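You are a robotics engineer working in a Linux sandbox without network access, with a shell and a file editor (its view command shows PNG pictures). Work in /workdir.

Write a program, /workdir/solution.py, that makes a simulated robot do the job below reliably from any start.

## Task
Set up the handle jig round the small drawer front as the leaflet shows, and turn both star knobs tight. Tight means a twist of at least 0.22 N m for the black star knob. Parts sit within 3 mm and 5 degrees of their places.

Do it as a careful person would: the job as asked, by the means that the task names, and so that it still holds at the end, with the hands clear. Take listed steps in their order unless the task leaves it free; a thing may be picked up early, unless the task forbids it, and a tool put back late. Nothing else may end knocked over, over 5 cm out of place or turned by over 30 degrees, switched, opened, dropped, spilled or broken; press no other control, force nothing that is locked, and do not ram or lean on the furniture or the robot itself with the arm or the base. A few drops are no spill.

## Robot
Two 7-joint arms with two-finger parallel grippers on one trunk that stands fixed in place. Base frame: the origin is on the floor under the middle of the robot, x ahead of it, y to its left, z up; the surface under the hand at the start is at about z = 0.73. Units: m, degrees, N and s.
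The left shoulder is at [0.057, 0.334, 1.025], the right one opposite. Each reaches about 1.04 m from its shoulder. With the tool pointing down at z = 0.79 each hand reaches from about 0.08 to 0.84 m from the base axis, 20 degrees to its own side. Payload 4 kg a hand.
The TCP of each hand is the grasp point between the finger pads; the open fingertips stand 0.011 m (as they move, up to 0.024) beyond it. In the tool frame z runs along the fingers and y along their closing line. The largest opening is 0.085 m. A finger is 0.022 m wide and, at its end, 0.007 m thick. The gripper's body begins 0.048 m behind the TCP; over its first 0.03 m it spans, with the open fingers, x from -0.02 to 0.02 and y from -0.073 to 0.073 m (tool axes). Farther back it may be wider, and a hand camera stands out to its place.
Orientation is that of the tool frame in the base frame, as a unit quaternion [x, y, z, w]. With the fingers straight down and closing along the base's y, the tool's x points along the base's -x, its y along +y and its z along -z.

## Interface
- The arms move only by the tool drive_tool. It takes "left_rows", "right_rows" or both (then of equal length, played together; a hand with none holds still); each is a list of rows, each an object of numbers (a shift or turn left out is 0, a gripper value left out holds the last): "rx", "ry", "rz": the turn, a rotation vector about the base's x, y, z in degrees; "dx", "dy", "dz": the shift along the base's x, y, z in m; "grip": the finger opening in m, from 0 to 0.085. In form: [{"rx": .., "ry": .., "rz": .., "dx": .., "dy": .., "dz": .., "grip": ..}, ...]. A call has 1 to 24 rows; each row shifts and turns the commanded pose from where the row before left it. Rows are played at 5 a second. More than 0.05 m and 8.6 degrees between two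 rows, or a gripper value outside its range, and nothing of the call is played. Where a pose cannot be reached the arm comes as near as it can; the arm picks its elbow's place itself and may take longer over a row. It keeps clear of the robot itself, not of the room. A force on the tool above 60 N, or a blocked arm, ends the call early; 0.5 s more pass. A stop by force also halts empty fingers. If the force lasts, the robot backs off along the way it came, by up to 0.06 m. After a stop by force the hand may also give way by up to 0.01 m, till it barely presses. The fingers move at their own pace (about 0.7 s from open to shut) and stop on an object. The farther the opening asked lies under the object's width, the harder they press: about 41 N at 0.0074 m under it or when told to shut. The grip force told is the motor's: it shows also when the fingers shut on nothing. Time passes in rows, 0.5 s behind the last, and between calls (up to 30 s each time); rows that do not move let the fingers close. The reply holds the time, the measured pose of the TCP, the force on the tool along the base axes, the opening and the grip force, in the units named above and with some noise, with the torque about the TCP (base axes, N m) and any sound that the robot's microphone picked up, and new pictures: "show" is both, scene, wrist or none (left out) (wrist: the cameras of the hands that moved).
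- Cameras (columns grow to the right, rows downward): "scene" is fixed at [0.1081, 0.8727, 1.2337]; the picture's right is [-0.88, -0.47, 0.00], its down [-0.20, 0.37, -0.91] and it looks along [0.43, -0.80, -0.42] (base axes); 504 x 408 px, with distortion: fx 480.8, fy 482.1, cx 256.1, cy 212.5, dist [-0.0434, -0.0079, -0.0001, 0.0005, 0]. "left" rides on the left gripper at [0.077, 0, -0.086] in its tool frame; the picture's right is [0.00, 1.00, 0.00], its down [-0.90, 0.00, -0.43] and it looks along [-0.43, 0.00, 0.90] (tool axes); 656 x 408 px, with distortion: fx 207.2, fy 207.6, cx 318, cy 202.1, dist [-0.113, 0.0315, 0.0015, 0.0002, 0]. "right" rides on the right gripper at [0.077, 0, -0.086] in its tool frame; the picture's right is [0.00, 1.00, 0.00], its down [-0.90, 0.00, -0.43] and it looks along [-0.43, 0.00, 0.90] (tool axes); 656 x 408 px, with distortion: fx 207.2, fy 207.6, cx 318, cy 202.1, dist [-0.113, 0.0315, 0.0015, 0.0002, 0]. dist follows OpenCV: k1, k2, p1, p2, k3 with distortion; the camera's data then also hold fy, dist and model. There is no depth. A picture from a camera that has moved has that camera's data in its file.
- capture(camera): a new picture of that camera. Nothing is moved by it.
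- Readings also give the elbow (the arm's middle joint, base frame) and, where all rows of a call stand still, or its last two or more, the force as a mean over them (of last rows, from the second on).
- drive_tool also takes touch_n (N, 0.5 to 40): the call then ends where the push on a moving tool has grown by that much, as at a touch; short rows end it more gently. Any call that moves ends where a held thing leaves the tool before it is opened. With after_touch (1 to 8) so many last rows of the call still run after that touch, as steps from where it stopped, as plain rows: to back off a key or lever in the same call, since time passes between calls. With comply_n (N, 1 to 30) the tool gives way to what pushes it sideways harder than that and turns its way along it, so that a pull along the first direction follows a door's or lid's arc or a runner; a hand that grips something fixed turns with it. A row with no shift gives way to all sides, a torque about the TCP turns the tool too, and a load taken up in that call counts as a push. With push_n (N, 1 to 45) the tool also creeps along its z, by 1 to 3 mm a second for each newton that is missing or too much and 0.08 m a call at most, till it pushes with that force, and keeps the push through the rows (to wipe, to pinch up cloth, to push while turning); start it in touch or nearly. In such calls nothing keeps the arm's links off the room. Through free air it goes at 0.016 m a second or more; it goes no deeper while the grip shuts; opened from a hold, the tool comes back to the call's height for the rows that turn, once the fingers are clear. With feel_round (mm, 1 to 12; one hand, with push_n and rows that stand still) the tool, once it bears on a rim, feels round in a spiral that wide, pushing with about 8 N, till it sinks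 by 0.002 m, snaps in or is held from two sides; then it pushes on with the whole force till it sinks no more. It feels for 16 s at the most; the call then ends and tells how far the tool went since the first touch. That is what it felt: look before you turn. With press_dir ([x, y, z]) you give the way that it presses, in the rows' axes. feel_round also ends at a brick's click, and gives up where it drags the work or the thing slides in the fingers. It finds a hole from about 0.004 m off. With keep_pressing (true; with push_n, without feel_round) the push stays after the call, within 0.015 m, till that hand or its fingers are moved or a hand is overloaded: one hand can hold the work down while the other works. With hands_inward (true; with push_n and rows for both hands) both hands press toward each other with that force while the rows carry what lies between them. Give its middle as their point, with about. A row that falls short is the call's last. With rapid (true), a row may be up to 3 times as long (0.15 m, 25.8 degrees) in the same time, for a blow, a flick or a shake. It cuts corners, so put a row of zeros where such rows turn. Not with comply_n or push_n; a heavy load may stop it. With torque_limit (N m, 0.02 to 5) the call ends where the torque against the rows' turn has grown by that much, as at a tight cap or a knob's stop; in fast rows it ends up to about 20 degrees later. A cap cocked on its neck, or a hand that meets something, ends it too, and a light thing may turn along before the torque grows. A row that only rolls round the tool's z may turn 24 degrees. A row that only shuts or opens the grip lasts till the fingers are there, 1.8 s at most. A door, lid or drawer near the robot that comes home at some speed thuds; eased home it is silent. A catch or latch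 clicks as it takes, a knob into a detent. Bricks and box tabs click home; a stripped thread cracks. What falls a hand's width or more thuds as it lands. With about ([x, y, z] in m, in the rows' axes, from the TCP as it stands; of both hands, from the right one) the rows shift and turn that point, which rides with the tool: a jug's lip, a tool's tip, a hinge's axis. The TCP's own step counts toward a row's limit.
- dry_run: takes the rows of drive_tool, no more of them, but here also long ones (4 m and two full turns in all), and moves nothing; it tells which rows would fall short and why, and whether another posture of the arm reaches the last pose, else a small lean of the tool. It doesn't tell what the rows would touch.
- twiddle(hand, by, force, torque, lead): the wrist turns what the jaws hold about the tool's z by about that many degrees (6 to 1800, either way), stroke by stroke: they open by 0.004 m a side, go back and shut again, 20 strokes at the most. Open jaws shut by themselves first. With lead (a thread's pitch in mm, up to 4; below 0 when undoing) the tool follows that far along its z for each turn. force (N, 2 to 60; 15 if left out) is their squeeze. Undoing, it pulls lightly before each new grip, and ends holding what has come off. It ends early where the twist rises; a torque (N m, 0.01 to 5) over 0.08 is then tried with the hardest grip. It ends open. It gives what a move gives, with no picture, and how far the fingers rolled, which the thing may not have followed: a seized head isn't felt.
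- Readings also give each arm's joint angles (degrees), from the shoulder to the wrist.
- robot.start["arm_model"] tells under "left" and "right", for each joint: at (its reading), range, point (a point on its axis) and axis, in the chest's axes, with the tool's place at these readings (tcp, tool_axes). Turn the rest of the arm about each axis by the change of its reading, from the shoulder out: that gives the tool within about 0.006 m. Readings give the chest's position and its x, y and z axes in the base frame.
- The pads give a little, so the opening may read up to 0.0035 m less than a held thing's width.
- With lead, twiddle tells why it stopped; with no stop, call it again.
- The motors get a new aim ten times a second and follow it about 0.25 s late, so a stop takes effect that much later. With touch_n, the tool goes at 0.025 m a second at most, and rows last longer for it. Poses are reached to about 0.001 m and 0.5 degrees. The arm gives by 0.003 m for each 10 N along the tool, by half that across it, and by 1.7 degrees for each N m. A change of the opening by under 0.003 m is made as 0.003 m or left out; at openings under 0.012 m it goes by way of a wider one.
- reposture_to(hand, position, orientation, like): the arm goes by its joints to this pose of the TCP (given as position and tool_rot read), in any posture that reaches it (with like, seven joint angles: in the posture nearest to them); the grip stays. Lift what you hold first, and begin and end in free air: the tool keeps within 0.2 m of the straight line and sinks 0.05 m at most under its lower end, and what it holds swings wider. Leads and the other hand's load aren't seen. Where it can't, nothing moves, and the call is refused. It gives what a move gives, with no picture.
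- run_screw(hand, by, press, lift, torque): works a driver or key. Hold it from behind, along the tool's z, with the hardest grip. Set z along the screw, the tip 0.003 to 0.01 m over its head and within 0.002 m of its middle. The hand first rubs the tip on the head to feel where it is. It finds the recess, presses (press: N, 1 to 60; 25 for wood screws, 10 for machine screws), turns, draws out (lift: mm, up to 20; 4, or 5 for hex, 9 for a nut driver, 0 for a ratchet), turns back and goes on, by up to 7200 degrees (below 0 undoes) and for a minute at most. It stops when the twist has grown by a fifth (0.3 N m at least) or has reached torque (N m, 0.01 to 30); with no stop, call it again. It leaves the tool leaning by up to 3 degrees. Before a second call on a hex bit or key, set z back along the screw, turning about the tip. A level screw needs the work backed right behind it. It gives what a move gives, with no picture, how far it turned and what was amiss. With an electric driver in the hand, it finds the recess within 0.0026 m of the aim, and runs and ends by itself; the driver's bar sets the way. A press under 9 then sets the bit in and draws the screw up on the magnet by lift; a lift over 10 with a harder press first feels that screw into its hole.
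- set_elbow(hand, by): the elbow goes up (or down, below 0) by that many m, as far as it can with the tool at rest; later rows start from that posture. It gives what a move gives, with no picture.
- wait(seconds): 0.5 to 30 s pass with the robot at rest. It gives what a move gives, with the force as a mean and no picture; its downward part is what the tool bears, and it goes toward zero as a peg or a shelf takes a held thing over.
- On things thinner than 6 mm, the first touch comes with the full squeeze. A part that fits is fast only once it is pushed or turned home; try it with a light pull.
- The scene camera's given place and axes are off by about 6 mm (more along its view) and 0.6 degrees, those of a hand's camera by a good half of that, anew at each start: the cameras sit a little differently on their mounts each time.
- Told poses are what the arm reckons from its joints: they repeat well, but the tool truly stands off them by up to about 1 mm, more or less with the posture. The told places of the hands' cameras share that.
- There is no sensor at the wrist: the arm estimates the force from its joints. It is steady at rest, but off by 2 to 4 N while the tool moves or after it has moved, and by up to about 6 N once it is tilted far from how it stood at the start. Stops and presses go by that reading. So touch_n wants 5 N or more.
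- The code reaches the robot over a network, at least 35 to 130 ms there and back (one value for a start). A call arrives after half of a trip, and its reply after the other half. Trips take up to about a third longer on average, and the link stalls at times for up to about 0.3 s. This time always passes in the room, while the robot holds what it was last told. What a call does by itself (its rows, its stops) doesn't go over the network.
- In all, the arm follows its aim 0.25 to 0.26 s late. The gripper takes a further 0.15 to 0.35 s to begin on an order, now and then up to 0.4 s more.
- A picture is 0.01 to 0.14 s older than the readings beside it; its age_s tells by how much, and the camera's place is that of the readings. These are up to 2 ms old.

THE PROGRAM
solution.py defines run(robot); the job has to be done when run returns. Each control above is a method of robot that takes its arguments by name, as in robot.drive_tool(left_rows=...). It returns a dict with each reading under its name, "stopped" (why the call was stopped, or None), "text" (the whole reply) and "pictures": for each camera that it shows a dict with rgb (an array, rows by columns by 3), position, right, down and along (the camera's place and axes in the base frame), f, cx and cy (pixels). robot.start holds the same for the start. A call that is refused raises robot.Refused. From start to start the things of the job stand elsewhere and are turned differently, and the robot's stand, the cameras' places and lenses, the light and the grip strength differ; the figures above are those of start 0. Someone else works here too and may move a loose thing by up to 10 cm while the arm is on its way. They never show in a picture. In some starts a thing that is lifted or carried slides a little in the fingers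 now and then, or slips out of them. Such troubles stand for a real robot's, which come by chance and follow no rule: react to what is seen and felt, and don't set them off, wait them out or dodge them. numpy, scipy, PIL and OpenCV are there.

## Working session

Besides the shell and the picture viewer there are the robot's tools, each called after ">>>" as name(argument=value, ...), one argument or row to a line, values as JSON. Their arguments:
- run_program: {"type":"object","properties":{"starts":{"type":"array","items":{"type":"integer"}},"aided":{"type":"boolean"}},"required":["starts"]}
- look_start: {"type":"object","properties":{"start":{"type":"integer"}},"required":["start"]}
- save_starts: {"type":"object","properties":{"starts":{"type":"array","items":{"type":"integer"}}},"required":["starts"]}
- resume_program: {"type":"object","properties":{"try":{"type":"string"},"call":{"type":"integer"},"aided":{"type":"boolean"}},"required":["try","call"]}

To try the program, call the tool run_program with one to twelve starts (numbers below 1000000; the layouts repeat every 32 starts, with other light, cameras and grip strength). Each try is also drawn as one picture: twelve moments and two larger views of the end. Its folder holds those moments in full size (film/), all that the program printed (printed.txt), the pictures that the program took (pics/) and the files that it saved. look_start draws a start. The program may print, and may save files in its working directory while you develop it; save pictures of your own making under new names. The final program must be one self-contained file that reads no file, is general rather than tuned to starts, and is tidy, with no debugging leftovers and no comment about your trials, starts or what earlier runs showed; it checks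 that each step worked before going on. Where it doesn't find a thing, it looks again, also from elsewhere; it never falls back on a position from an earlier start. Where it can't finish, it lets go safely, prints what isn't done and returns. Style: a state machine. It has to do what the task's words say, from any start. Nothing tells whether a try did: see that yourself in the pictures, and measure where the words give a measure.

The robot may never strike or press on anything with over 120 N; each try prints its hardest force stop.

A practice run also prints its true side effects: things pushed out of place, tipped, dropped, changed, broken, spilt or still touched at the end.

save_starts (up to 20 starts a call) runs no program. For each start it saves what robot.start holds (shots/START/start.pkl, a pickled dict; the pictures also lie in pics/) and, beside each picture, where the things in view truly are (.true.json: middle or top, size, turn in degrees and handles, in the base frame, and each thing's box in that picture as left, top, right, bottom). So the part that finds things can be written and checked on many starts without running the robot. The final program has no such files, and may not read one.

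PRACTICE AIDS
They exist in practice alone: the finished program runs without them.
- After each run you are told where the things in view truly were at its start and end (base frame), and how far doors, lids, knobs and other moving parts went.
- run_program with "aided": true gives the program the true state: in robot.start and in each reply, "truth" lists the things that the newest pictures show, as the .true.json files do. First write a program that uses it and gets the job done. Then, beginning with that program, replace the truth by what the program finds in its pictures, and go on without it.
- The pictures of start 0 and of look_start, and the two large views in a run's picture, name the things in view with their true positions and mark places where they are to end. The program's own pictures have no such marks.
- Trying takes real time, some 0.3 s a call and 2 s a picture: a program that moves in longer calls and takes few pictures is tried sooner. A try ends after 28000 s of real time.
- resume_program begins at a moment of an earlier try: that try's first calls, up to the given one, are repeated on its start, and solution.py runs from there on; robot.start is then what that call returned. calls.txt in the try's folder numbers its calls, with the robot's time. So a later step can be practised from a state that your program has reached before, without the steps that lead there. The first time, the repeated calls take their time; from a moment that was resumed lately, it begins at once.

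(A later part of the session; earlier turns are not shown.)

>>> run_program(
  starts=[88,89,90,91,92,93,94,95,96,97,98,99],
  aided=true,
)

```text
start 88: the program ran to its end; ended at 1351 s after 543 calls; force stops 0; side effects: none; picture: runs/046_start88/film.png
truly, at the start (base frame, m): brass dog middle [0.483, -0.026, 0.747], turned 14.0 degrees; brass dog middle [0.422, -0.012, 0.747], turned -17.0 degrees; brass dog middle [0.539, 0.322, 0.747], turned -105.0 degrees; brass dog middle [0.835, 0.226, 0.747], turned 165.0 degrees; silver drill bush middle [0.496, 0.295, 0.741], turned -1.0 degrees; silver drill bush middle [0.731, 0.296, 0.741], turned -165.0 degrees; black drill bush middle [0.478, 0.155, 0.741], turned 7.0 degrees; small drawer front middle [0.518, -0.321, 0.739], turned -87.0 degrees; dowelled fence middle [0.603, -0.31, 0.749], turned -90.0 degrees; red guide bar middle [0.725, 0.0, 0.746], turned 99.0 degrees; spacer block middle [0.408, -0.288, 0.739], turned 79.0 degrees; thick washer middle [0.735, 0.255, 0.766], turned -90.0 degrees; spacer block middle [0.463, -0.085, 0.739], turned 33.0 degrees; thick washer middle [0.735, 0.195, 0.766], turned -90.0 degrees; black star knob middle [0.709, -0.234, 0.74], turned 130.0 degrees; black star knob middle [0.737, -0.335, 0.74], turned 63.0 degrees
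truly, at the end (base frame, m): brass dog middle [0.629, -0.095, 0.753], turned -2.0 degrees; brass dog middle [0.629, 0.015, 0.753], turned 4.0 degrees; silver drill bush middle [0.59, 0.023, 0.785], turned -19.0 degrees; silver drill bush middle [0.589, -0.105, 0.785], turned 157.0 degrees; black drill bush middle [0.589, -0.041, 0.785], turned -4.0 degrees; small drawer front middle [0.59, -0.04, 0.763], turned -90.0 degrees; dowelled fence middle [0.551, -0.04, 0.756], turned -90.0 degrees; red guide bar middle [0.59, -0.041, 0.779], turned 90.0 degrees; spacer block middle [0.591, -0.164, 0.763], turned -180.0 degrees; thick washer middle [0.589, -0.165, 0.786], turned -152.0 degrees; black star knob middle [0.59, -0.165, 0.799], turned 81.0 degrees; black star knob middle [0.59, 0.085, 0.799], turned 138.0 degrees; brass knob middle [0.51, 0.385, 0.753], turned 90.0 degrees; dark drawer middle [0.53, 0.453, 0.774], turned -90.0 degrees; brass knob middle [0.56, 0.385, 0.753], turned 90.0 degrees; pale drawer middle [0.53, 0.545, 0.774], turned -90.0 degrees
[214] Things round the spacer block are not where they were.
[498] The star knob did not go in.
[543] The jig is set up and both knobs are tight.
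543 calls, 171 pics, 1140s

start 89: the program ran to its end; ended at 1455 s after 643 calls; force stops 0; side effects: none; picture: runs/046_start89/film.png
truly, at the start (base frame, m): brass dog middle [0.748, 0.182, 0.747], turned 170.0 degrees; brass dog middle [0.469, 0.283, 0.747], turned 83.0 degrees; brass dog middle [0.34, 0.326, 0.747], turned -148.0 degrees; brass dog middle [0.733, 0.349, 0.747], turned 131.0 degrees; silver drill bush middle [0.438, 0.102, 0.741], turned -146.0 degrees; silver drill bush middle [0.604, 0.352, 0.741], turned 37.0 degrees; black drill bush middle [0.486, 0.05, 0.741], turned 129.0 degrees; small drawer front middle [0.372, -0.245, 0.739], turned 68.0 degrees; dowelled fence middle [0.641, -0.389, 0.746], turned 32.0 degrees; red guide bar middle [0.725, 0.01, 0.746], turned -90.0 degrees; spacer block middle [0.471, -0.031, 0.739], turned 112.0 degrees; thick washer middle [0.735, 0.305, 0.766], turned -90.0 degrees; spacer block middle [0.667, -0.212, 0.739], turned -135.0 degrees; thick washer middle [0.735, 0.245, 0.766], turned -90.0 degrees; black star knob middle [0.742, -0.188, 0.74], turned 83.0 degrees; black star knob middle [0.729, -0.247, 0.74], turned -6.0 degrees
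truly, at the end (base frame, m): brass dog middle [0.629, -0.045, 0.753], turned 145.0 degrees; brass dog middle [0.629, 0.065, 0.753], turned 67.0 degrees; silver drill bush middle [0.591, 0.074, 0.785], turned -132.0 degrees; silver drill bush middle [0.591, -0.055, 0.785], turned 2.0 degrees; black drill bush middle [0.591, 0.01, 0.785], turned 112.0 degrees; small drawer front middle [0.59, 0.01, 0.763], turned 90.0 degrees; dowelled fence middle [0.551, 0.01, 0.756], turned 90.0 degrees; red guide bar middle [0.591, 0.01, 0.779], turned -90.0 degrees; spacer block middle [0.591, 0.135, 0.763], turned 180.0 degrees; thick washer middle [0.59, -0.114, 0.786], turned -132.0 degrees; spacer block middle [0.59, -0.114, 0.763], turned -90.0 degrees; black star knob middle [0.59, 0.135, 0.799], turned 155.0 degrees; black star knob middle [0.59, -0.115, 0.799], turned 7.0 degrees; brass knob middle [0.51, 0.435, 0.753], turned 90.0 degrees; dark drawer middle [0.53, 0.503, 0.774], turned -90.0 degrees; brass knob middle [0.61, 0.435, 0.753], turned 90.0 degrees
[294] The black bush was not held as it should be.
[470] Things round the star knob are not where they were.
[643] The jig is set up and both knobs are tight.
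643 calls, 214 pics, 1224s

start 90: the program ran to its end; ended at 1067 s after 420 calls; force stops 0; side effects: none; picture: runs/046_start90/film.png
truly, at the start (base frame, m): brass dog middle [0.433, 0.156, 0.747], turned 115.0 degrees; brass dog middle [0.522, 0.42, 0.747], turned 26.0 degrees; brass dog middle [0.626, 0.226, 0.747], turned -123.0 degrees; brass dog middle [0.452, 0.113, 0.747], turned -5.0 degrees; silver drill bush middle [0.605, 0.418, 0.741], turned 52.0 degrees; silver drill bush middle [0.804, 0.338, 0.741], turned 62.0 degrees; black drill bush middle [0.722, 0.409, 0.741], turned -68.0 degrees; small drawer front middle [0.509, -0.227, 0.739], turned -76.0 degrees; dowelled fence middle [0.402, -0.044, 0.746], turned -72.0 degrees; red guide bar middle [0.725, 0.06, 0.746], turned -90.0 degrees; spacer block middle [0.772, -0.335, 0.739], turned -115.0 degrees; thick washer middle [0.735, 0.355, 0.766], turned -90.0 degrees; spacer block middle [0.702, -0.225, 0.739], turned 34.0 degrees; thick washer middle [0.735, 0.295, 0.766], turned -90.0 degrees; black star knob middle [0.683, -0.145, 0.74], turned 60.0 degrees; black star knob middle [0.799, -0.271, 0.74], turned 101.0 degrees
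truly, at the end (base frame, m): brass dog middle [0.629, 0.005, 0.753], turned -11.0 degrees; brass dog middle [0.629, 0.115, 0.753], turned 8.0 degrees; silver drill bush middle [0.591, 0.124, 0.785], turned 19.0 degrees; silver drill bush middle [0.591, -0.005, 0.785], turned 28.0 degrees; black drill bush middle [0.59, 0.06, 0.785], turned -102.0 degrees; small drawer front middle [0.589, 0.059, 0.763], turned -90.0 degrees; dowelled fence middle [0.551, 0.06, 0.756], turned -90.0 degrees; red guide bar middle [0.59, 0.059, 0.779], turned -90.0 degrees; spacer block middle [0.591, 0.185, 0.763], turned -89.0 degrees; thick washer middle [0.59, -0.064, 0.786], turned -134.0 degrees; spacer block middle [0.59, -0.064, 0.763], turned 0.0 degrees; black star knob middle [0.59, -0.065, 0.799], turned 10.0 degrees; black star knob middle [0.59, 0.185, 0.799], turned 155.0 degrees; brass knob middle [0.51, 0.485, 0.753], turned 90.0 degrees; dark drawer middle [0.53, 0.553, 0.774], turned -90.0 degrees; brass knob middle [0.56, 0.485, 0.753], turned 90.0 degrees
[420] The jig is set up and both knobs are tight.
420 calls, 127 pics, 992s

start 91: the program ran to its end; ended at 1396 s after 565 calls; force stops 0; side effects: none; picture: runs/046_start91/film.png
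truly, at the start (base frame, m): brass dog middle [0.421, 0.213, 0.747], turned 75.0 degrees; brass dog middle [0.471, 0.269, 0.747], turned -33.0 degrees; brass dog middle [0.663, 0.26, 0.747], turned 55.0 degrees; brass dog middle [0.886, 0.301, 0.747], turned 33.0 degrees; silver drill bush middle [0.445, 0.119, 0.741], turned 110.0 degrees; silver drill bush middle [0.441, 0.312, 0.741], turned -88.0 degrees; black drill bush middle [0.693, 0.437, 0.741], turned 95.0 degrees; small drawer front middle [0.369, -0.186, 0.739], turned -107.0 degrees; dowelled fence middle [0.641, -0.34, 0.746], turned 139.0 degrees; red guide bar middle [0.725, 0.06, 0.746], turned -90.0 degrees; spacer block middle [0.459, 0.02, 0.739], turned -61.0 degrees; thick washer middle [0.735, 0.355, 0.766], turned -90.0 degrees; spacer block middle [0.735, -0.342, 0.739], turned -93.0 degrees; thick washer middle [0.735, 0.295, 0.766], turned -90.0 degrees; black star knob middle [0.751, -0.169, 0.74], turned -12.0 degrees; black star knob middle [0.763, -0.262, 0.74], turned -123.0 degrees
truly, at the end (base frame, m): brass dog middle [0.629, 0.005, 0.753], turned 67.0 degrees; brass dog middle [0.629, 0.115, 0.753], turned -45.0 degrees; silver drill bush middle [0.591, 0.123, 0.785], turned 124.0 degrees; silver drill bush middle [0.591, -0.005, 0.785], turned -116.0 degrees; black drill bush middle [0.59, 0.059, 0.785], turned 89.0 degrees; small drawer front middle [0.59, 0.06, 0.763], turned -90.0 degrees; dowelled fence middle [0.551, 0.06, 0.756], turned 90.0 degrees; red guide bar middle [0.591, 0.059, 0.779], turned -90.0 degrees; spacer block middle [0.59, -0.064, 0.763], turned -90.0 degrees; thick washer middle [0.59, -0.066, 0.786], turned -125.0 degrees; spacer block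 middle [0.589, 0.184, 0.763], turned -90.0 degrees; black star knob middle [0.59, 0.185, 0.799], turned 12.0 degrees; black star knob middle [0.59, -0.065, 0.799], turned -136.0 degrees; brass knob middle [0.51, 0.485, 0.753], turned 90.0 degrees; dark drawer middle [0.53, 0.553, 0.774], turned -90.0 degrees; brass knob middle [0.56, 0.485, 0.753], turned 90.0 degrees
[159] The fingers did not close on the brass dog.
[565] The jig is set up and both knobs are tight.
565 calls, 169 pics, 1299s

start 92: the program ran to its end; ended at 1502 s after 650 calls; force stops 0; side effects: none; picture: runs/046_start92/film.png
truly, at the start (base frame, m): brass dog middle [0.683, 0.29, 0.747], turned 11.0 degrees; brass dog middle [0.407, 0.096, 0.747], turned -64.0 degrees; brass dog middle [0.445, -0.057, 0.747], turned -87.0 degrees; brass dog middle [0.436, -0.114, 0.747], turned -25.0 degrees; silver drill bush middle [0.472, 0.265, 0.741], turned 105.0 degrees; silver drill bush middle [0.466, 0.057, 0.741], turned -161.0 degrees; black drill bush middle [0.753, 0.345, 0.741], turned -161.0 degrees; small drawer front middle [0.397, -0.271, 0.739], turned -35.0 degrees; dowelled fence middle [0.603, -0.31, 0.749], turned -90.0 degrees; red guide bar middle [0.725, -0.04, 0.746], turned -90.0 degrees; spacer block middle [0.754, -0.37, 0.739], turned -6.0 degrees; thick washer middle [0.735, 0.255, 0.766], turned -90.0 degrees; spacer block middle [0.676, -0.355, 0.739], turned 177.0 degrees; thick washer middle [0.735, 0.195, 0.766], turned -90.0 degrees; black star knob middle [0.759, -0.244, 0.74], turned -123.0 degrees; black star knob middle [0.846, -0.326, 0.74], turned 84.0 degrees
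truly, at the end (base frame, m): brass dog middle [0.629, 0.015, 0.753], turned -92.0 degrees; brass dog middle [0.629, -0.095, 0.753], turned -38.0 degrees; silver drill bush middle [0.591, -0.105, 0.785], turned 68.0 degrees; silver drill bush middle [0.59, 0.023, 0.785], turned -150.0 degrees; black drill bush middle [0.591, -0.04, 0.785], turned 165.0 degrees; small drawer front middle [0.59, -0.039, 0.763], turned -90.0 degrees; dowelled fence middle [0.551, -0.04, 0.756], turned -90.0 degrees; red guide bar middle [0.59, -0.041, 0.779], turned -90.0 degrees; spacer block middle [0.59, -0.164, 0.763], turned 179.0 degrees; thick washer middle [0.59, -0.165, 0.786], turned -122.0 degrees; black star knob middle [0.59, -0.165, 0.799], turned -65.0 degrees; black star knob middle [0.59, 0.085, 0.799], turned 154.0 degrees; brass knob middle [0.51, 0.385, 0.753], turned 90.0 degrees; dark drawer middle [0.53, 0.453, 0.774], turned -90.0 degrees; brass knob middle [0.56, 0.385, 0.753], turned 90.0 degrees; pale drawer middle [0.53, 0.545, 0.774], turned -90.0 degrees
[213] Things round the spacer block are not where they were.
[475] The star knob was not held as it should be.
[650] The jig is set up and both knobs are tight.
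650 calls, 212 pics, 1260s

start 93: the program ran to its end; ended at 1461 s after 637 calls; force stops 0; side effects: none; picture: runs/046_start93/film.png
truly, at the start (base frame, m): brass dog middle [0.351, 0.17, 0.747], turned -62.0 degrees; brass dog middle [0.672, 0.395, 0.747], turned -122.0 degrees; brass dog middle [0.677, 0.227, 0.747], turned -5.0 degrees; brass dog middle [0.459, 0.112, 0.747], turned 97.0 degrees; silver drill bush middle [0.795, 0.362, 0.741], turned -110.0 degrees; silver drill bush middle [0.461, 0.388, 0.741], turned 159.0 degrees; black drill bush middle [0.577, 0.403, 0.741], turned 168.0 degrees; small drawer front middle [0.541, -0.192, 0.739], turned -89.0 degrees; dowelled fence middle [0.677, -0.2, 0.746], turned 77.0 degrees; red guide bar middle [0.725, 0.06, 0.746], turned -90.0 degrees; spacer block middle [0.432, -0.008, 0.739], turned -45.0 degrees; thick washer middle [0.735, 0.355, 0.766], turned -90.0 degrees; spacer block middle [0.407, -0.198, 0.739], turned 152.0 degrees; thick washer middle [0.735, 0.295, 0.766], turned -90.0 degrees; black star knob middle [0.766, -0.176, 0.74], turned -175.0 degrees; black star knob middle [0.751, -0.269, 0.74], turned -119.0 degrees
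truly, at the end (base frame, m): brass dog middle [0.629, 0.005, 0.753], turned -26.0 degrees; brass dog middle [0.629, 0.115, 0.753], turned 110.0 degrees; silver drill bush middle [0.59, -0.002, 0.785], turned -137.0 degrees; silver drill bush middle [0.59, 0.126, 0.785], turned 140.0 degrees; black drill bush middle [0.589, 0.061, 0.785], turned 129.0 degrees; small drawer front middle [0.59, 0.06, 0.763], turned -91.0 degrees; dowelled fence middle [0.551, 0.06, 0.756], turned 90.0 degrees; red guide bar middle [0.589, 0.061, 0.779], turned -90.0 degrees; spacer block middle [0.59, 0.185, 0.763], turned 0.0 degrees; spacer block middle [0.59, -0.064, 0.763], turned -179.0 degrees; thick washer middle [0.59, -0.065, 0.786], turned -104.0 degrees; black star knob middle [0.59, 0.185, 0.799], turned -64.0 degrees; black star knob middle [0.59, -0.065, 0.799], turned -135.0 degrees; brass knob middle [0.51, 0.485, 0.753], turned 90.0 degrees; dark drawer middle [0.53, 0.553, 0.774], turned -90.0 degrees; brass knob middle [0.61, 0.485, 0.753], turned 90.0 degrees
[309] The fingers did not close on the silver bush.
[428] The silver bush is not seen to sit in its place.
[637] The jig is set up and both knobs are tight.
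637 calls, 210 pics, 1212s

start 94: the program ran to its end; ended at 1319 s after 542 calls; force stops 0; side effects: none; picture: runs/046_start94/film.png
truly, at the start (base frame, m): brass dog middle [0.51, 0.228, 0.747], turned 3.0 degrees; brass dog middle [0.504, 0.178, 0.747], turned 64.0 degrees; brass dog middle [0.461, 0.104, 0.747], turned -76.0 degrees; brass dog middle [0.787, 0.156, 0.747], turned -96.0 degrees; silver drill bush middle [0.457, 0.338, 0.741], turned -116.0 degrees; silver drill bush middle [0.496, 0.431, 0.741], turned -123.0 degrees; black drill bush middle [0.482, 0.276, 0.741], turned -167.0 degrees; small drawer front middle [0.538, -0.207, 0.739], turned -85.0 degrees; dowelled fence middle [0.422, -0.14, 0.746], turned 69.0 degrees; red guide bar middle [0.725, 0.06, 0.746], turned -90.0 degrees; spacer block middle [0.462, 0.031, 0.739], turned -20.0 degrees; thick washer middle [0.735, 0.355, 0.766], turned -90.0 degrees; spacer block middle [0.691, -0.347, 0.739], turned 28.0 degrees; thick washer middle [0.735, 0.295, 0.766], turned -90.0 degrees; black star knob middle [0.683, -0.223, 0.74], turned 60.0 degrees; black star knob middle [0.784, -0.263, 0.74], turned -162.0 degrees
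truly, at the end (base frame, m): brass dog middle [0.629, 0.005, 0.753], turned 46.0 degrees; brass dog middle [0.629, 0.115, 0.753], turned -69.0 degrees; silver drill bush middle [0.59, 0.125, 0.785], turned -135.0 degrees; silver drill bush middle [0.591, -0.003, 0.785], turned -164.0 degrees; black drill bush middle [0.59, 0.06, 0.785], turned 160.0 degrees; small drawer front middle [0.59, 0.06, 0.763], turned -90.0 degrees; dowelled fence middle [0.551, 0.06, 0.756], turned 90.0 degrees; red guide bar middle [0.59, 0.061, 0.779], turned -90.0 degrees; spacer block middle [0.591, 0.184, 0.763], turned 0.0 degrees; thick washer middle [0.59, -0.066, 0.786], turned -124.0 degrees; spacer block middle [0.589, -0.066, 0.763], turned 0.0 degrees; black star knob middle [0.59, -0.065, 0.799], turned 78.0 degrees; black star knob middle [0.59, 0.185, 0.799], turned -67.0 degrees; brass knob middle [0.51, 0.485, 0.753], turned 90.0 degrees; dark drawer middle [0.53, 0.553, 0.774], turned -90.0 degrees; brass knob middle [0.56, 0.485, 0.753], turned 90.0 degrees
[314] The black bush was not held as it should be.
[542] The jig is set up and both knobs are tight.
542 calls, 170 pics, 1138s

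start 95: the program ran to its end; ended at 1376 s after 561 calls; force stops 0; side effects: none; picture: runs/046_start95/film.png
truly, at the start (base frame, m): brass dog middle [0.692, 0.29, 0.747], turned 10.0 degrees; brass dog middle [0.465, 0.062, 0.747], turned -117.0 degrees; brass dog middle [0.808, 0.295, 0.747], turned 123.0 degrees; brass dog middle [0.617, 0.33, 0.747], turned -21.0 degrees; silver drill bush middle [0.481, 0.287, 0.741], turned 83.0 degrees; silver drill bush middle [0.647, 0.127, 0.741], turned 162.0 degrees; black drill bush middle [0.467, -0.046, 0.74], turned 86.0 degrees; small drawer front middle [0.541, -0.36, 0.739], turned -83.0 degrees; dowelled fence middle [0.654, -0.256, 0.746], turned 68.0 degrees; red guide bar middle [0.725, -0.04, 0.746], turned -90.0 degrees; spacer block middle [0.416, -0.148, 0.739], turned -165.0 degrees; thick washer middle [0.735, 0.255, 0.766], turned -90.0 degrees; spacer block middle [0.881, -0.297, 0.739], turned 16.0 degrees; thick washer middle [0.735, 0.195, 0.766], turned -90.0 degrees; black star knob middle [0.726, -0.252, 0.74], turned 85.0 degrees; black star knob middle [0.747, -0.355, 0.74], turned 120.0 degrees
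truly, at the end (base frame, m): brass dog middle [0.629, 0.015, 0.753], turned -132.0 degrees; brass dog middle [0.629, -0.094, 0.753], turned 85.0 degrees; silver drill bush middle [0.589, 0.024, 0.785], turned 65.0 degrees; silver drill bush middle [0.59, -0.104, 0.785], turned 143.0 degrees; black drill bush middle [0.59, -0.039, 0.785], turned -46.0 degrees; small drawer front middle [0.591, -0.041, 0.763], turned -90.0 degrees; dowelled fence middle [0.551, -0.04, 0.756], turned 90.0 degrees; red guide bar middle [0.59, -0.04, 0.779], turned -90.0 degrees; spacer block middle [0.59, -0.164, 0.763], turned -180.0 degrees; spacer block middle [0.591, 0.085, 0.763], turned 90.0 degrees; black star knob middle [0.59, -0.165, 0.799], turned 82.0 degrees; black star knob middle [0.59, 0.085, 0.799], turned 89.0 degrees; brass knob middle [0.51, 0.385, 0.753], turned 90.0 degrees; dark drawer middle [0.53, 0.453, 0.774], turned -90.0 degrees; brass knob middle [0.56, 0.385, 0.753], turned 90.0 degrees; pale drawer middle [0.62, 0.453, 0.774], turned -90.0 degrees
[129] The fingers did not close on the brass dog.
[561] The jig is set up and both knobs are tight.
561 calls, 169 pics, 1180s

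start 96: the program ran to its end; ended at 1284 s after 536 calls; force stops 0; side effects: none; picture: runs/046_start96/film.png
truly, at the start (base frame, m): brass dog middle [0.433, 0.217, 0.747], turned 97.0 degrees; brass dog middle [0.355, 0.353, 0.747], turned -34.0 degrees; brass dog middle [0.747, 0.405, 0.747], turned -141.0 degrees; brass dog middle [0.434, 0.057, 0.747], turned -116.0 degrees; silver drill bush middle [0.456, 0.318, 0.741], turned 78.0 degrees; silver drill bush middle [0.455, 0.179, 0.741], turned 7.0 degrees; black drill bush middle [0.431, 0.27, 0.741], turned -174.0 degrees; small drawer front middle [0.46, -0.165, 0.739], turned -166.0 degrees; dowelled fence middle [0.603, -0.21, 0.749], turned -90.0 degrees; red guide bar middle [0.725, 0.06, 0.746], turned -90.0 degrees; spacer block middle [0.806, -0.317, 0.739], turned 66.0 degrees; thick washer middle [0.735, 0.355, 0.766], turned -90.0 degrees; spacer block middle [0.751, -0.136, 0.739], turned -57.0 degrees; thick washer middle [0.735, 0.295, 0.766], turned -90.0 degrees; black star knob middle [0.681, -0.138, 0.74], turned 97.0 degrees; black star knob middle [0.802, -0.255, 0.74], turned 76.0 degrees
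truly, at the end (base frame, m): brass dog middle [0.629, 0.115, 0.753], turned -170.0 degrees; brass dog middle [0.629, 0.005, 0.753], turned -109.0 degrees; silver drill bush middle [0.591, -0.004, 0.785], turned 52.0 degrees; silver drill bush middle [0.591, 0.124, 0.785], turned 1.0 degrees; black drill bush middle [0.591, 0.061, 0.785], turned 174.0 degrees; small drawer front middle [0.59, 0.06, 0.763], turned -90.0 degrees; dowelled fence middle [0.551, 0.06, 0.756], turned -90.0 degrees; red guide bar middle [0.591, 0.06, 0.779], turned -90.0 degrees; spacer block middle [0.591, -0.065, 0.763], turned 0.0 degrees; thick washer middle [0.59, -0.065, 0.786], turned -127.0 degrees; spacer block middle [0.59, 0.184, 0.763], turned 0.0 degrees; black star knob middle [0.59, -0.065, 0.799], turned 82.0 degrees; black star knob middle [0.59, 0.185, 0.799], turned 156.0 degrees; brass knob middle [0.51, 0.485, 0.753], turned 90.0 degrees; dark drawer middle [0.53, 0.553, 0.774], turned -90.0 degrees; brass knob middle [0.61, 0.485, 0.753], turned 90.0 degrees
[230] Things round the spacer block are not where they were.
[536] The jig is set up and both knobs are tight.
536 calls, 169 pics, 1128s

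start 97: the program ran to its end; ended at 1280 s after 538 calls; force stops 0; side effects: none; picture: runs/046_start97/film.png
truly, at the start (base frame, m): brass dog middle [0.43, 0.305, 0.747], turned 155.0 degrees; brass dog middle [0.432, 0.107, 0.747], turned 30.0 degrees; brass dog middle [0.391, 0.378, 0.747], turned -42.0 degrees; brass dog middle [0.444, 0.171, 0.747], turned 6.0 degrees; silver drill bush middle [0.474, 0.398, 0.741], turned -49.0 degrees; silver drill bush middle [0.617, 0.259, 0.741], turned 6.0 degrees; black drill bush middle [0.512, 0.253, 0.741], turned -110.0 degrees; small drawer front middle [0.389, -0.257, 0.739], turned 178.0 degrees; dowelled fence middle [0.472, -0.047, 0.746], turned 89.0 degrees; red guide bar middle [0.725, 0.06, 0.746], turned -90.0 degrees; spacer block middle [0.454, -0.17, 0.739], turned 132.0 degrees; thick washer middle [0.735, 0.355, 0.766], turned -90.0 degrees; spacer block middle [0.722, -0.189, 0.739], turned -119.0 degrees; thick washer middle [0.735, 0.295, 0.766], turned -90.0 degrees; black star knob middle [0.798, -0.178, 0.74], turned 110.0 degrees; black star knob middle [0.721, -0.338, 0.74], turned -160.0 degrees
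truly, at the end (base frame, m): brass dog middle [0.629, 0.005, 0.753], turned 18.0 degrees; brass dog middle [0.628, 0.114, 0.753], turned 11.0 degrees; silver drill bush middle [0.591, 0.123, 0.785], turned -86.0 degrees; silver drill bush middle [0.59, -0.005, 0.785], turned -24.0 degrees; black drill bush middle [0.591, 0.059, 0.785], turned -131.0 degrees; small drawer front middle [0.59, 0.059, 0.763], turned -90.0 degrees; dowelled fence middle [0.551, 0.06, 0.756], turned 90.0 degrees; red guide bar middle [0.591, 0.059, 0.779], turned -90.0 degrees; spacer block middle [0.591, 0.186, 0.763], turned 91.0 degrees; thick washer middle [0.59, -0.065, 0.786], turned -130.0 degrees; spacer block middle [0.59, -0.064, 0.763], turned -90.0 degrees; black star knob middle [0.59, 0.185, 0.799], turned 157.0 degrees; black star knob middle [0.59, -0.065, 0.799], turned -136.0 degrees; brass knob middle [0.51, 0.485, 0.753], turned 90.0 degrees; dark drawer middle [0.53, 0.553, 0.774], turned -90.0 degrees; brass knob middle [0.56, 0.485, 0.753], turned 90.0 degrees
[328] The washer was not held as it should be.
[538] The jig is set up and both knobs are tight.
538 calls, 170 pics, 1128s

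start 98: the program ran to its end; ended at 1179 s after 450 calls; force stops 0; side effects: none; picture: runs/046_start98/film.png
truly, at the start (base frame, m): brass dog middle [0.497, 0.141, 0.747], turned 173.0 degrees; brass dog middle [0.481, 0.205, 0.747], turned 127.0 degrees; brass dog middle [0.39, 0.366, 0.747], turned 91.0 degrees; brass dog middle [0.388, 0.258, 0.747], turned 1.0 degrees; silver drill bush middle [0.792, 0.353, 0.741], turned 143.0 degrees; silver drill bush middle [0.673, 0.133, 0.741], turned 146.0 degrees; black drill bush middle [0.539, 0.223, 0.741], turned 17.0 degrees; small drawer front middle [0.523, -0.26, 0.739], turned -83.0 degrees; dowelled fence middle [0.422, -0.106, 0.746], turned 151.0 degrees; red guide bar middle [0.725, 0.06, 0.746], turned -90.0 degrees; spacer block middle [0.43, 0.098, 0.739], turned 128.0 degrees; thick washer middle [0.735, 0.355, 0.766], turned -90.0 degrees; spacer block middle [0.755, -0.313, 0.739], turned 1.0 degrees; thick washer middle [0.735, 0.295, 0.766], turned -90.0 degrees; black star knob middle [0.669, -0.169, 0.74], turned 102.0 degrees; black star knob middle [0.817, -0.221, 0.74], turned -138.0 degrees
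truly, at the end (base frame, m): brass dog middle [0.629, 0.115, 0.753], turned 128.0 degrees; brass dog middle [0.629, 0.005, 0.753], turned -31.0 degrees; silver drill bush middle [0.589, -0.003, 0.785], turned 106.0 degrees; silver drill bush middle [0.589, 0.125, 0.785], turned 141.0 degrees; black drill bush middle [0.59, 0.061, 0.785], turned -104.0 degrees; small drawer front middle [0.59, 0.06, 0.763], turned -90.0 degrees; dowelled fence middle [0.551, 0.06, 0.756], turned 90.0 degrees; red guide bar middle [0.589, 0.061, 0.779], turned -90.0 degrees; spacer block middle [0.591, 0.185, 0.763], turned 180.0 degrees; spacer block middle [0.589, -0.064, 0.763], turned 0.0 degrees; thick washer middle [0.59, -0.065, 0.786], turned -130.0 degrees; black star knob middle [0.59, -0.065, 0.799], turned 79.0 degrees; black star knob middle [0.59, 0.185, 0.799], turned -60.0 degrees; brass knob middle [0.51, 0.485, 0.753], turned 90.0 degrees; dark drawer middle [0.53, 0.553, 0.774], turned -90.0 degrees; brass knob middle [0.56, 0.485, 0.753], turned 90.0 degrees
[450] The jig is set up and both knobs are tight.
450 calls, 127 pics, 1081s

start 99: the program ran to its end; ended at 1174 s after 442 calls; force stops 0; side effects: none; picture: runs/046_start99/film.png
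truly, at the start (base frame, m): brass dog middle [0.761, 0.249, 0.747], turned 22.0 degrees; brass dog middle [0.605, 0.43, 0.747], turned -68.0 degrees; brass dog middle [0.45, 0.186, 0.747], turned -109.0 degrees; brass dog middle [0.451, 0.108, 0.747], turned 89.0 degrees; silver drill bush middle [0.463, 0.294, 0.741], turned -120.0 degrees; silver drill bush middle [0.503, 0.214, 0.741], turned -107.0 degrees; black drill bush middle [0.6, 0.239, 0.741], turned -107.0 degrees; small drawer front middle [0.385, -0.115, 0.739], turned -166.0 degrees; dowelled fence middle [0.729, -0.336, 0.746], turned -21.0 degrees; red guide bar middle [0.72, 0.075, 0.746], turned -77.0 degrees; spacer block middle [0.554, -0.14, 0.739], turned -2.0 degrees; thick washer middle [0.735, 0.355, 0.766], turned -90.0 degrees; spacer block middle [0.655, -0.191, 0.739], turned 150.0 degrees; thick washer middle [0.735, 0.295, 0.766], turned -90.0 degrees; black star knob middle [0.759, -0.166, 0.74], turned 84.0 degrees; black star knob middle [0.735, -0.231, 0.74], turned 151.0 degrees
truly, at the end (base frame, m): brass dog middle [0.629, 0.005, 0.753], turned 9.0 degrees; brass dog middle [0.628, 0.115, 0.753], turned 93.0 degrees; silver drill bush middle [0.591, 0.123, 0.785], turned -142.0 degrees; silver drill bush middle [0.591, -0.005, 0.785], turned -129.0 degrees; black drill bush middle [0.591, 0.059, 0.785], turned -126.0 degrees; small drawer front middle [0.591, 0.06, 0.763], turned -90.0 degrees; dowelled fence middle [0.551, 0.061, 0.756], turned 90.0 degrees; red guide bar middle [0.591, 0.059, 0.779], turned -90.0 degrees; spacer block middle [0.59, 0.186, 0.763], turned 90.0 degrees; thick washer middle [0.591, 0.185, 0.786], turned -109.0 degrees; black star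 knob middle [0.59, 0.185, 0.799], turned -61.0 degrees; brass knob middle [0.51, 0.485, 0.753], turned 90.0 degrees; dark drawer middle [0.53, 0.553, 0.774], turned -90.0 degrees; brass knob middle [0.56, 0.485, 0.753], turned 90.0 degrees; brass knob middle [0.61, 0.485, 0.753], turned 90.0 degrees; pale drawer middle [0.62, 0.553, 0.774], turned -90.0 degrees
[442] The jig is set up and both knobs are tight.
442 calls, 129 pics, 1010s
```

```bash
cd /workdir; ls; ls src; wc -l src/*; cat build.sh; ls runs | tail -15
```

```text
build.sh
dev
pics
runs
shots
solution.py
src
start0
v
10_geometry.py
15_kit.py
20_view.py
30_fit.py
40_find.py
45_bench.py
50_hand.py
60_plan.py
70_job.py
   79 src/10_geometry.py
  177 src/15_kit.py
  133 src/20_view.py
  170 src/30_fit.py
  260 src/40_find.py
  174 src/45_bench.py
  154 src/50_hand.py
  327 src/60_plan.py
  456 src/70_job.py
 1930 total
#!/bin/bash
# usage: build.sh [final] | build.sh dev [RUN_DIR CALL STATE] 
cd /workdir
cat src/[0-9]*.py > solution.py
if [ "$1" = dev ]; then
  cat dev/hook.py >> solution.py
  if [ -n "$2" ]; then
    python - "$2" "$3" "$4" >> solution.py <<'PY'
import sys,pickle,base64
d=pickle.load(open(f'runs/{sys.argv[1]}/dev.pkl','rb'))['states']; n=int(sys.argv[2])
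k=[k for k in d if k[0]==n][-1]
print('RESUME =',(n,sys.argv[3] or k[1],base64.b85encode(d[k])))
PY
  fi
fi
if [ "$1" = dev ] && [ -n "$INJ" ]; then echo "_INJ.update($INJ); MOST_SETBACKS = 60" >> solution.py; fi
python -c "import ast;ast.parse(open('solution.py').read())" && wc solution.py
045_start85
045_start86
045_start87
046_start88
046_start89
046_start90
046_start91
046_start92
046_start93
046_start94
046_start95
046_start96
046_start97
046_start98
046_start99
```

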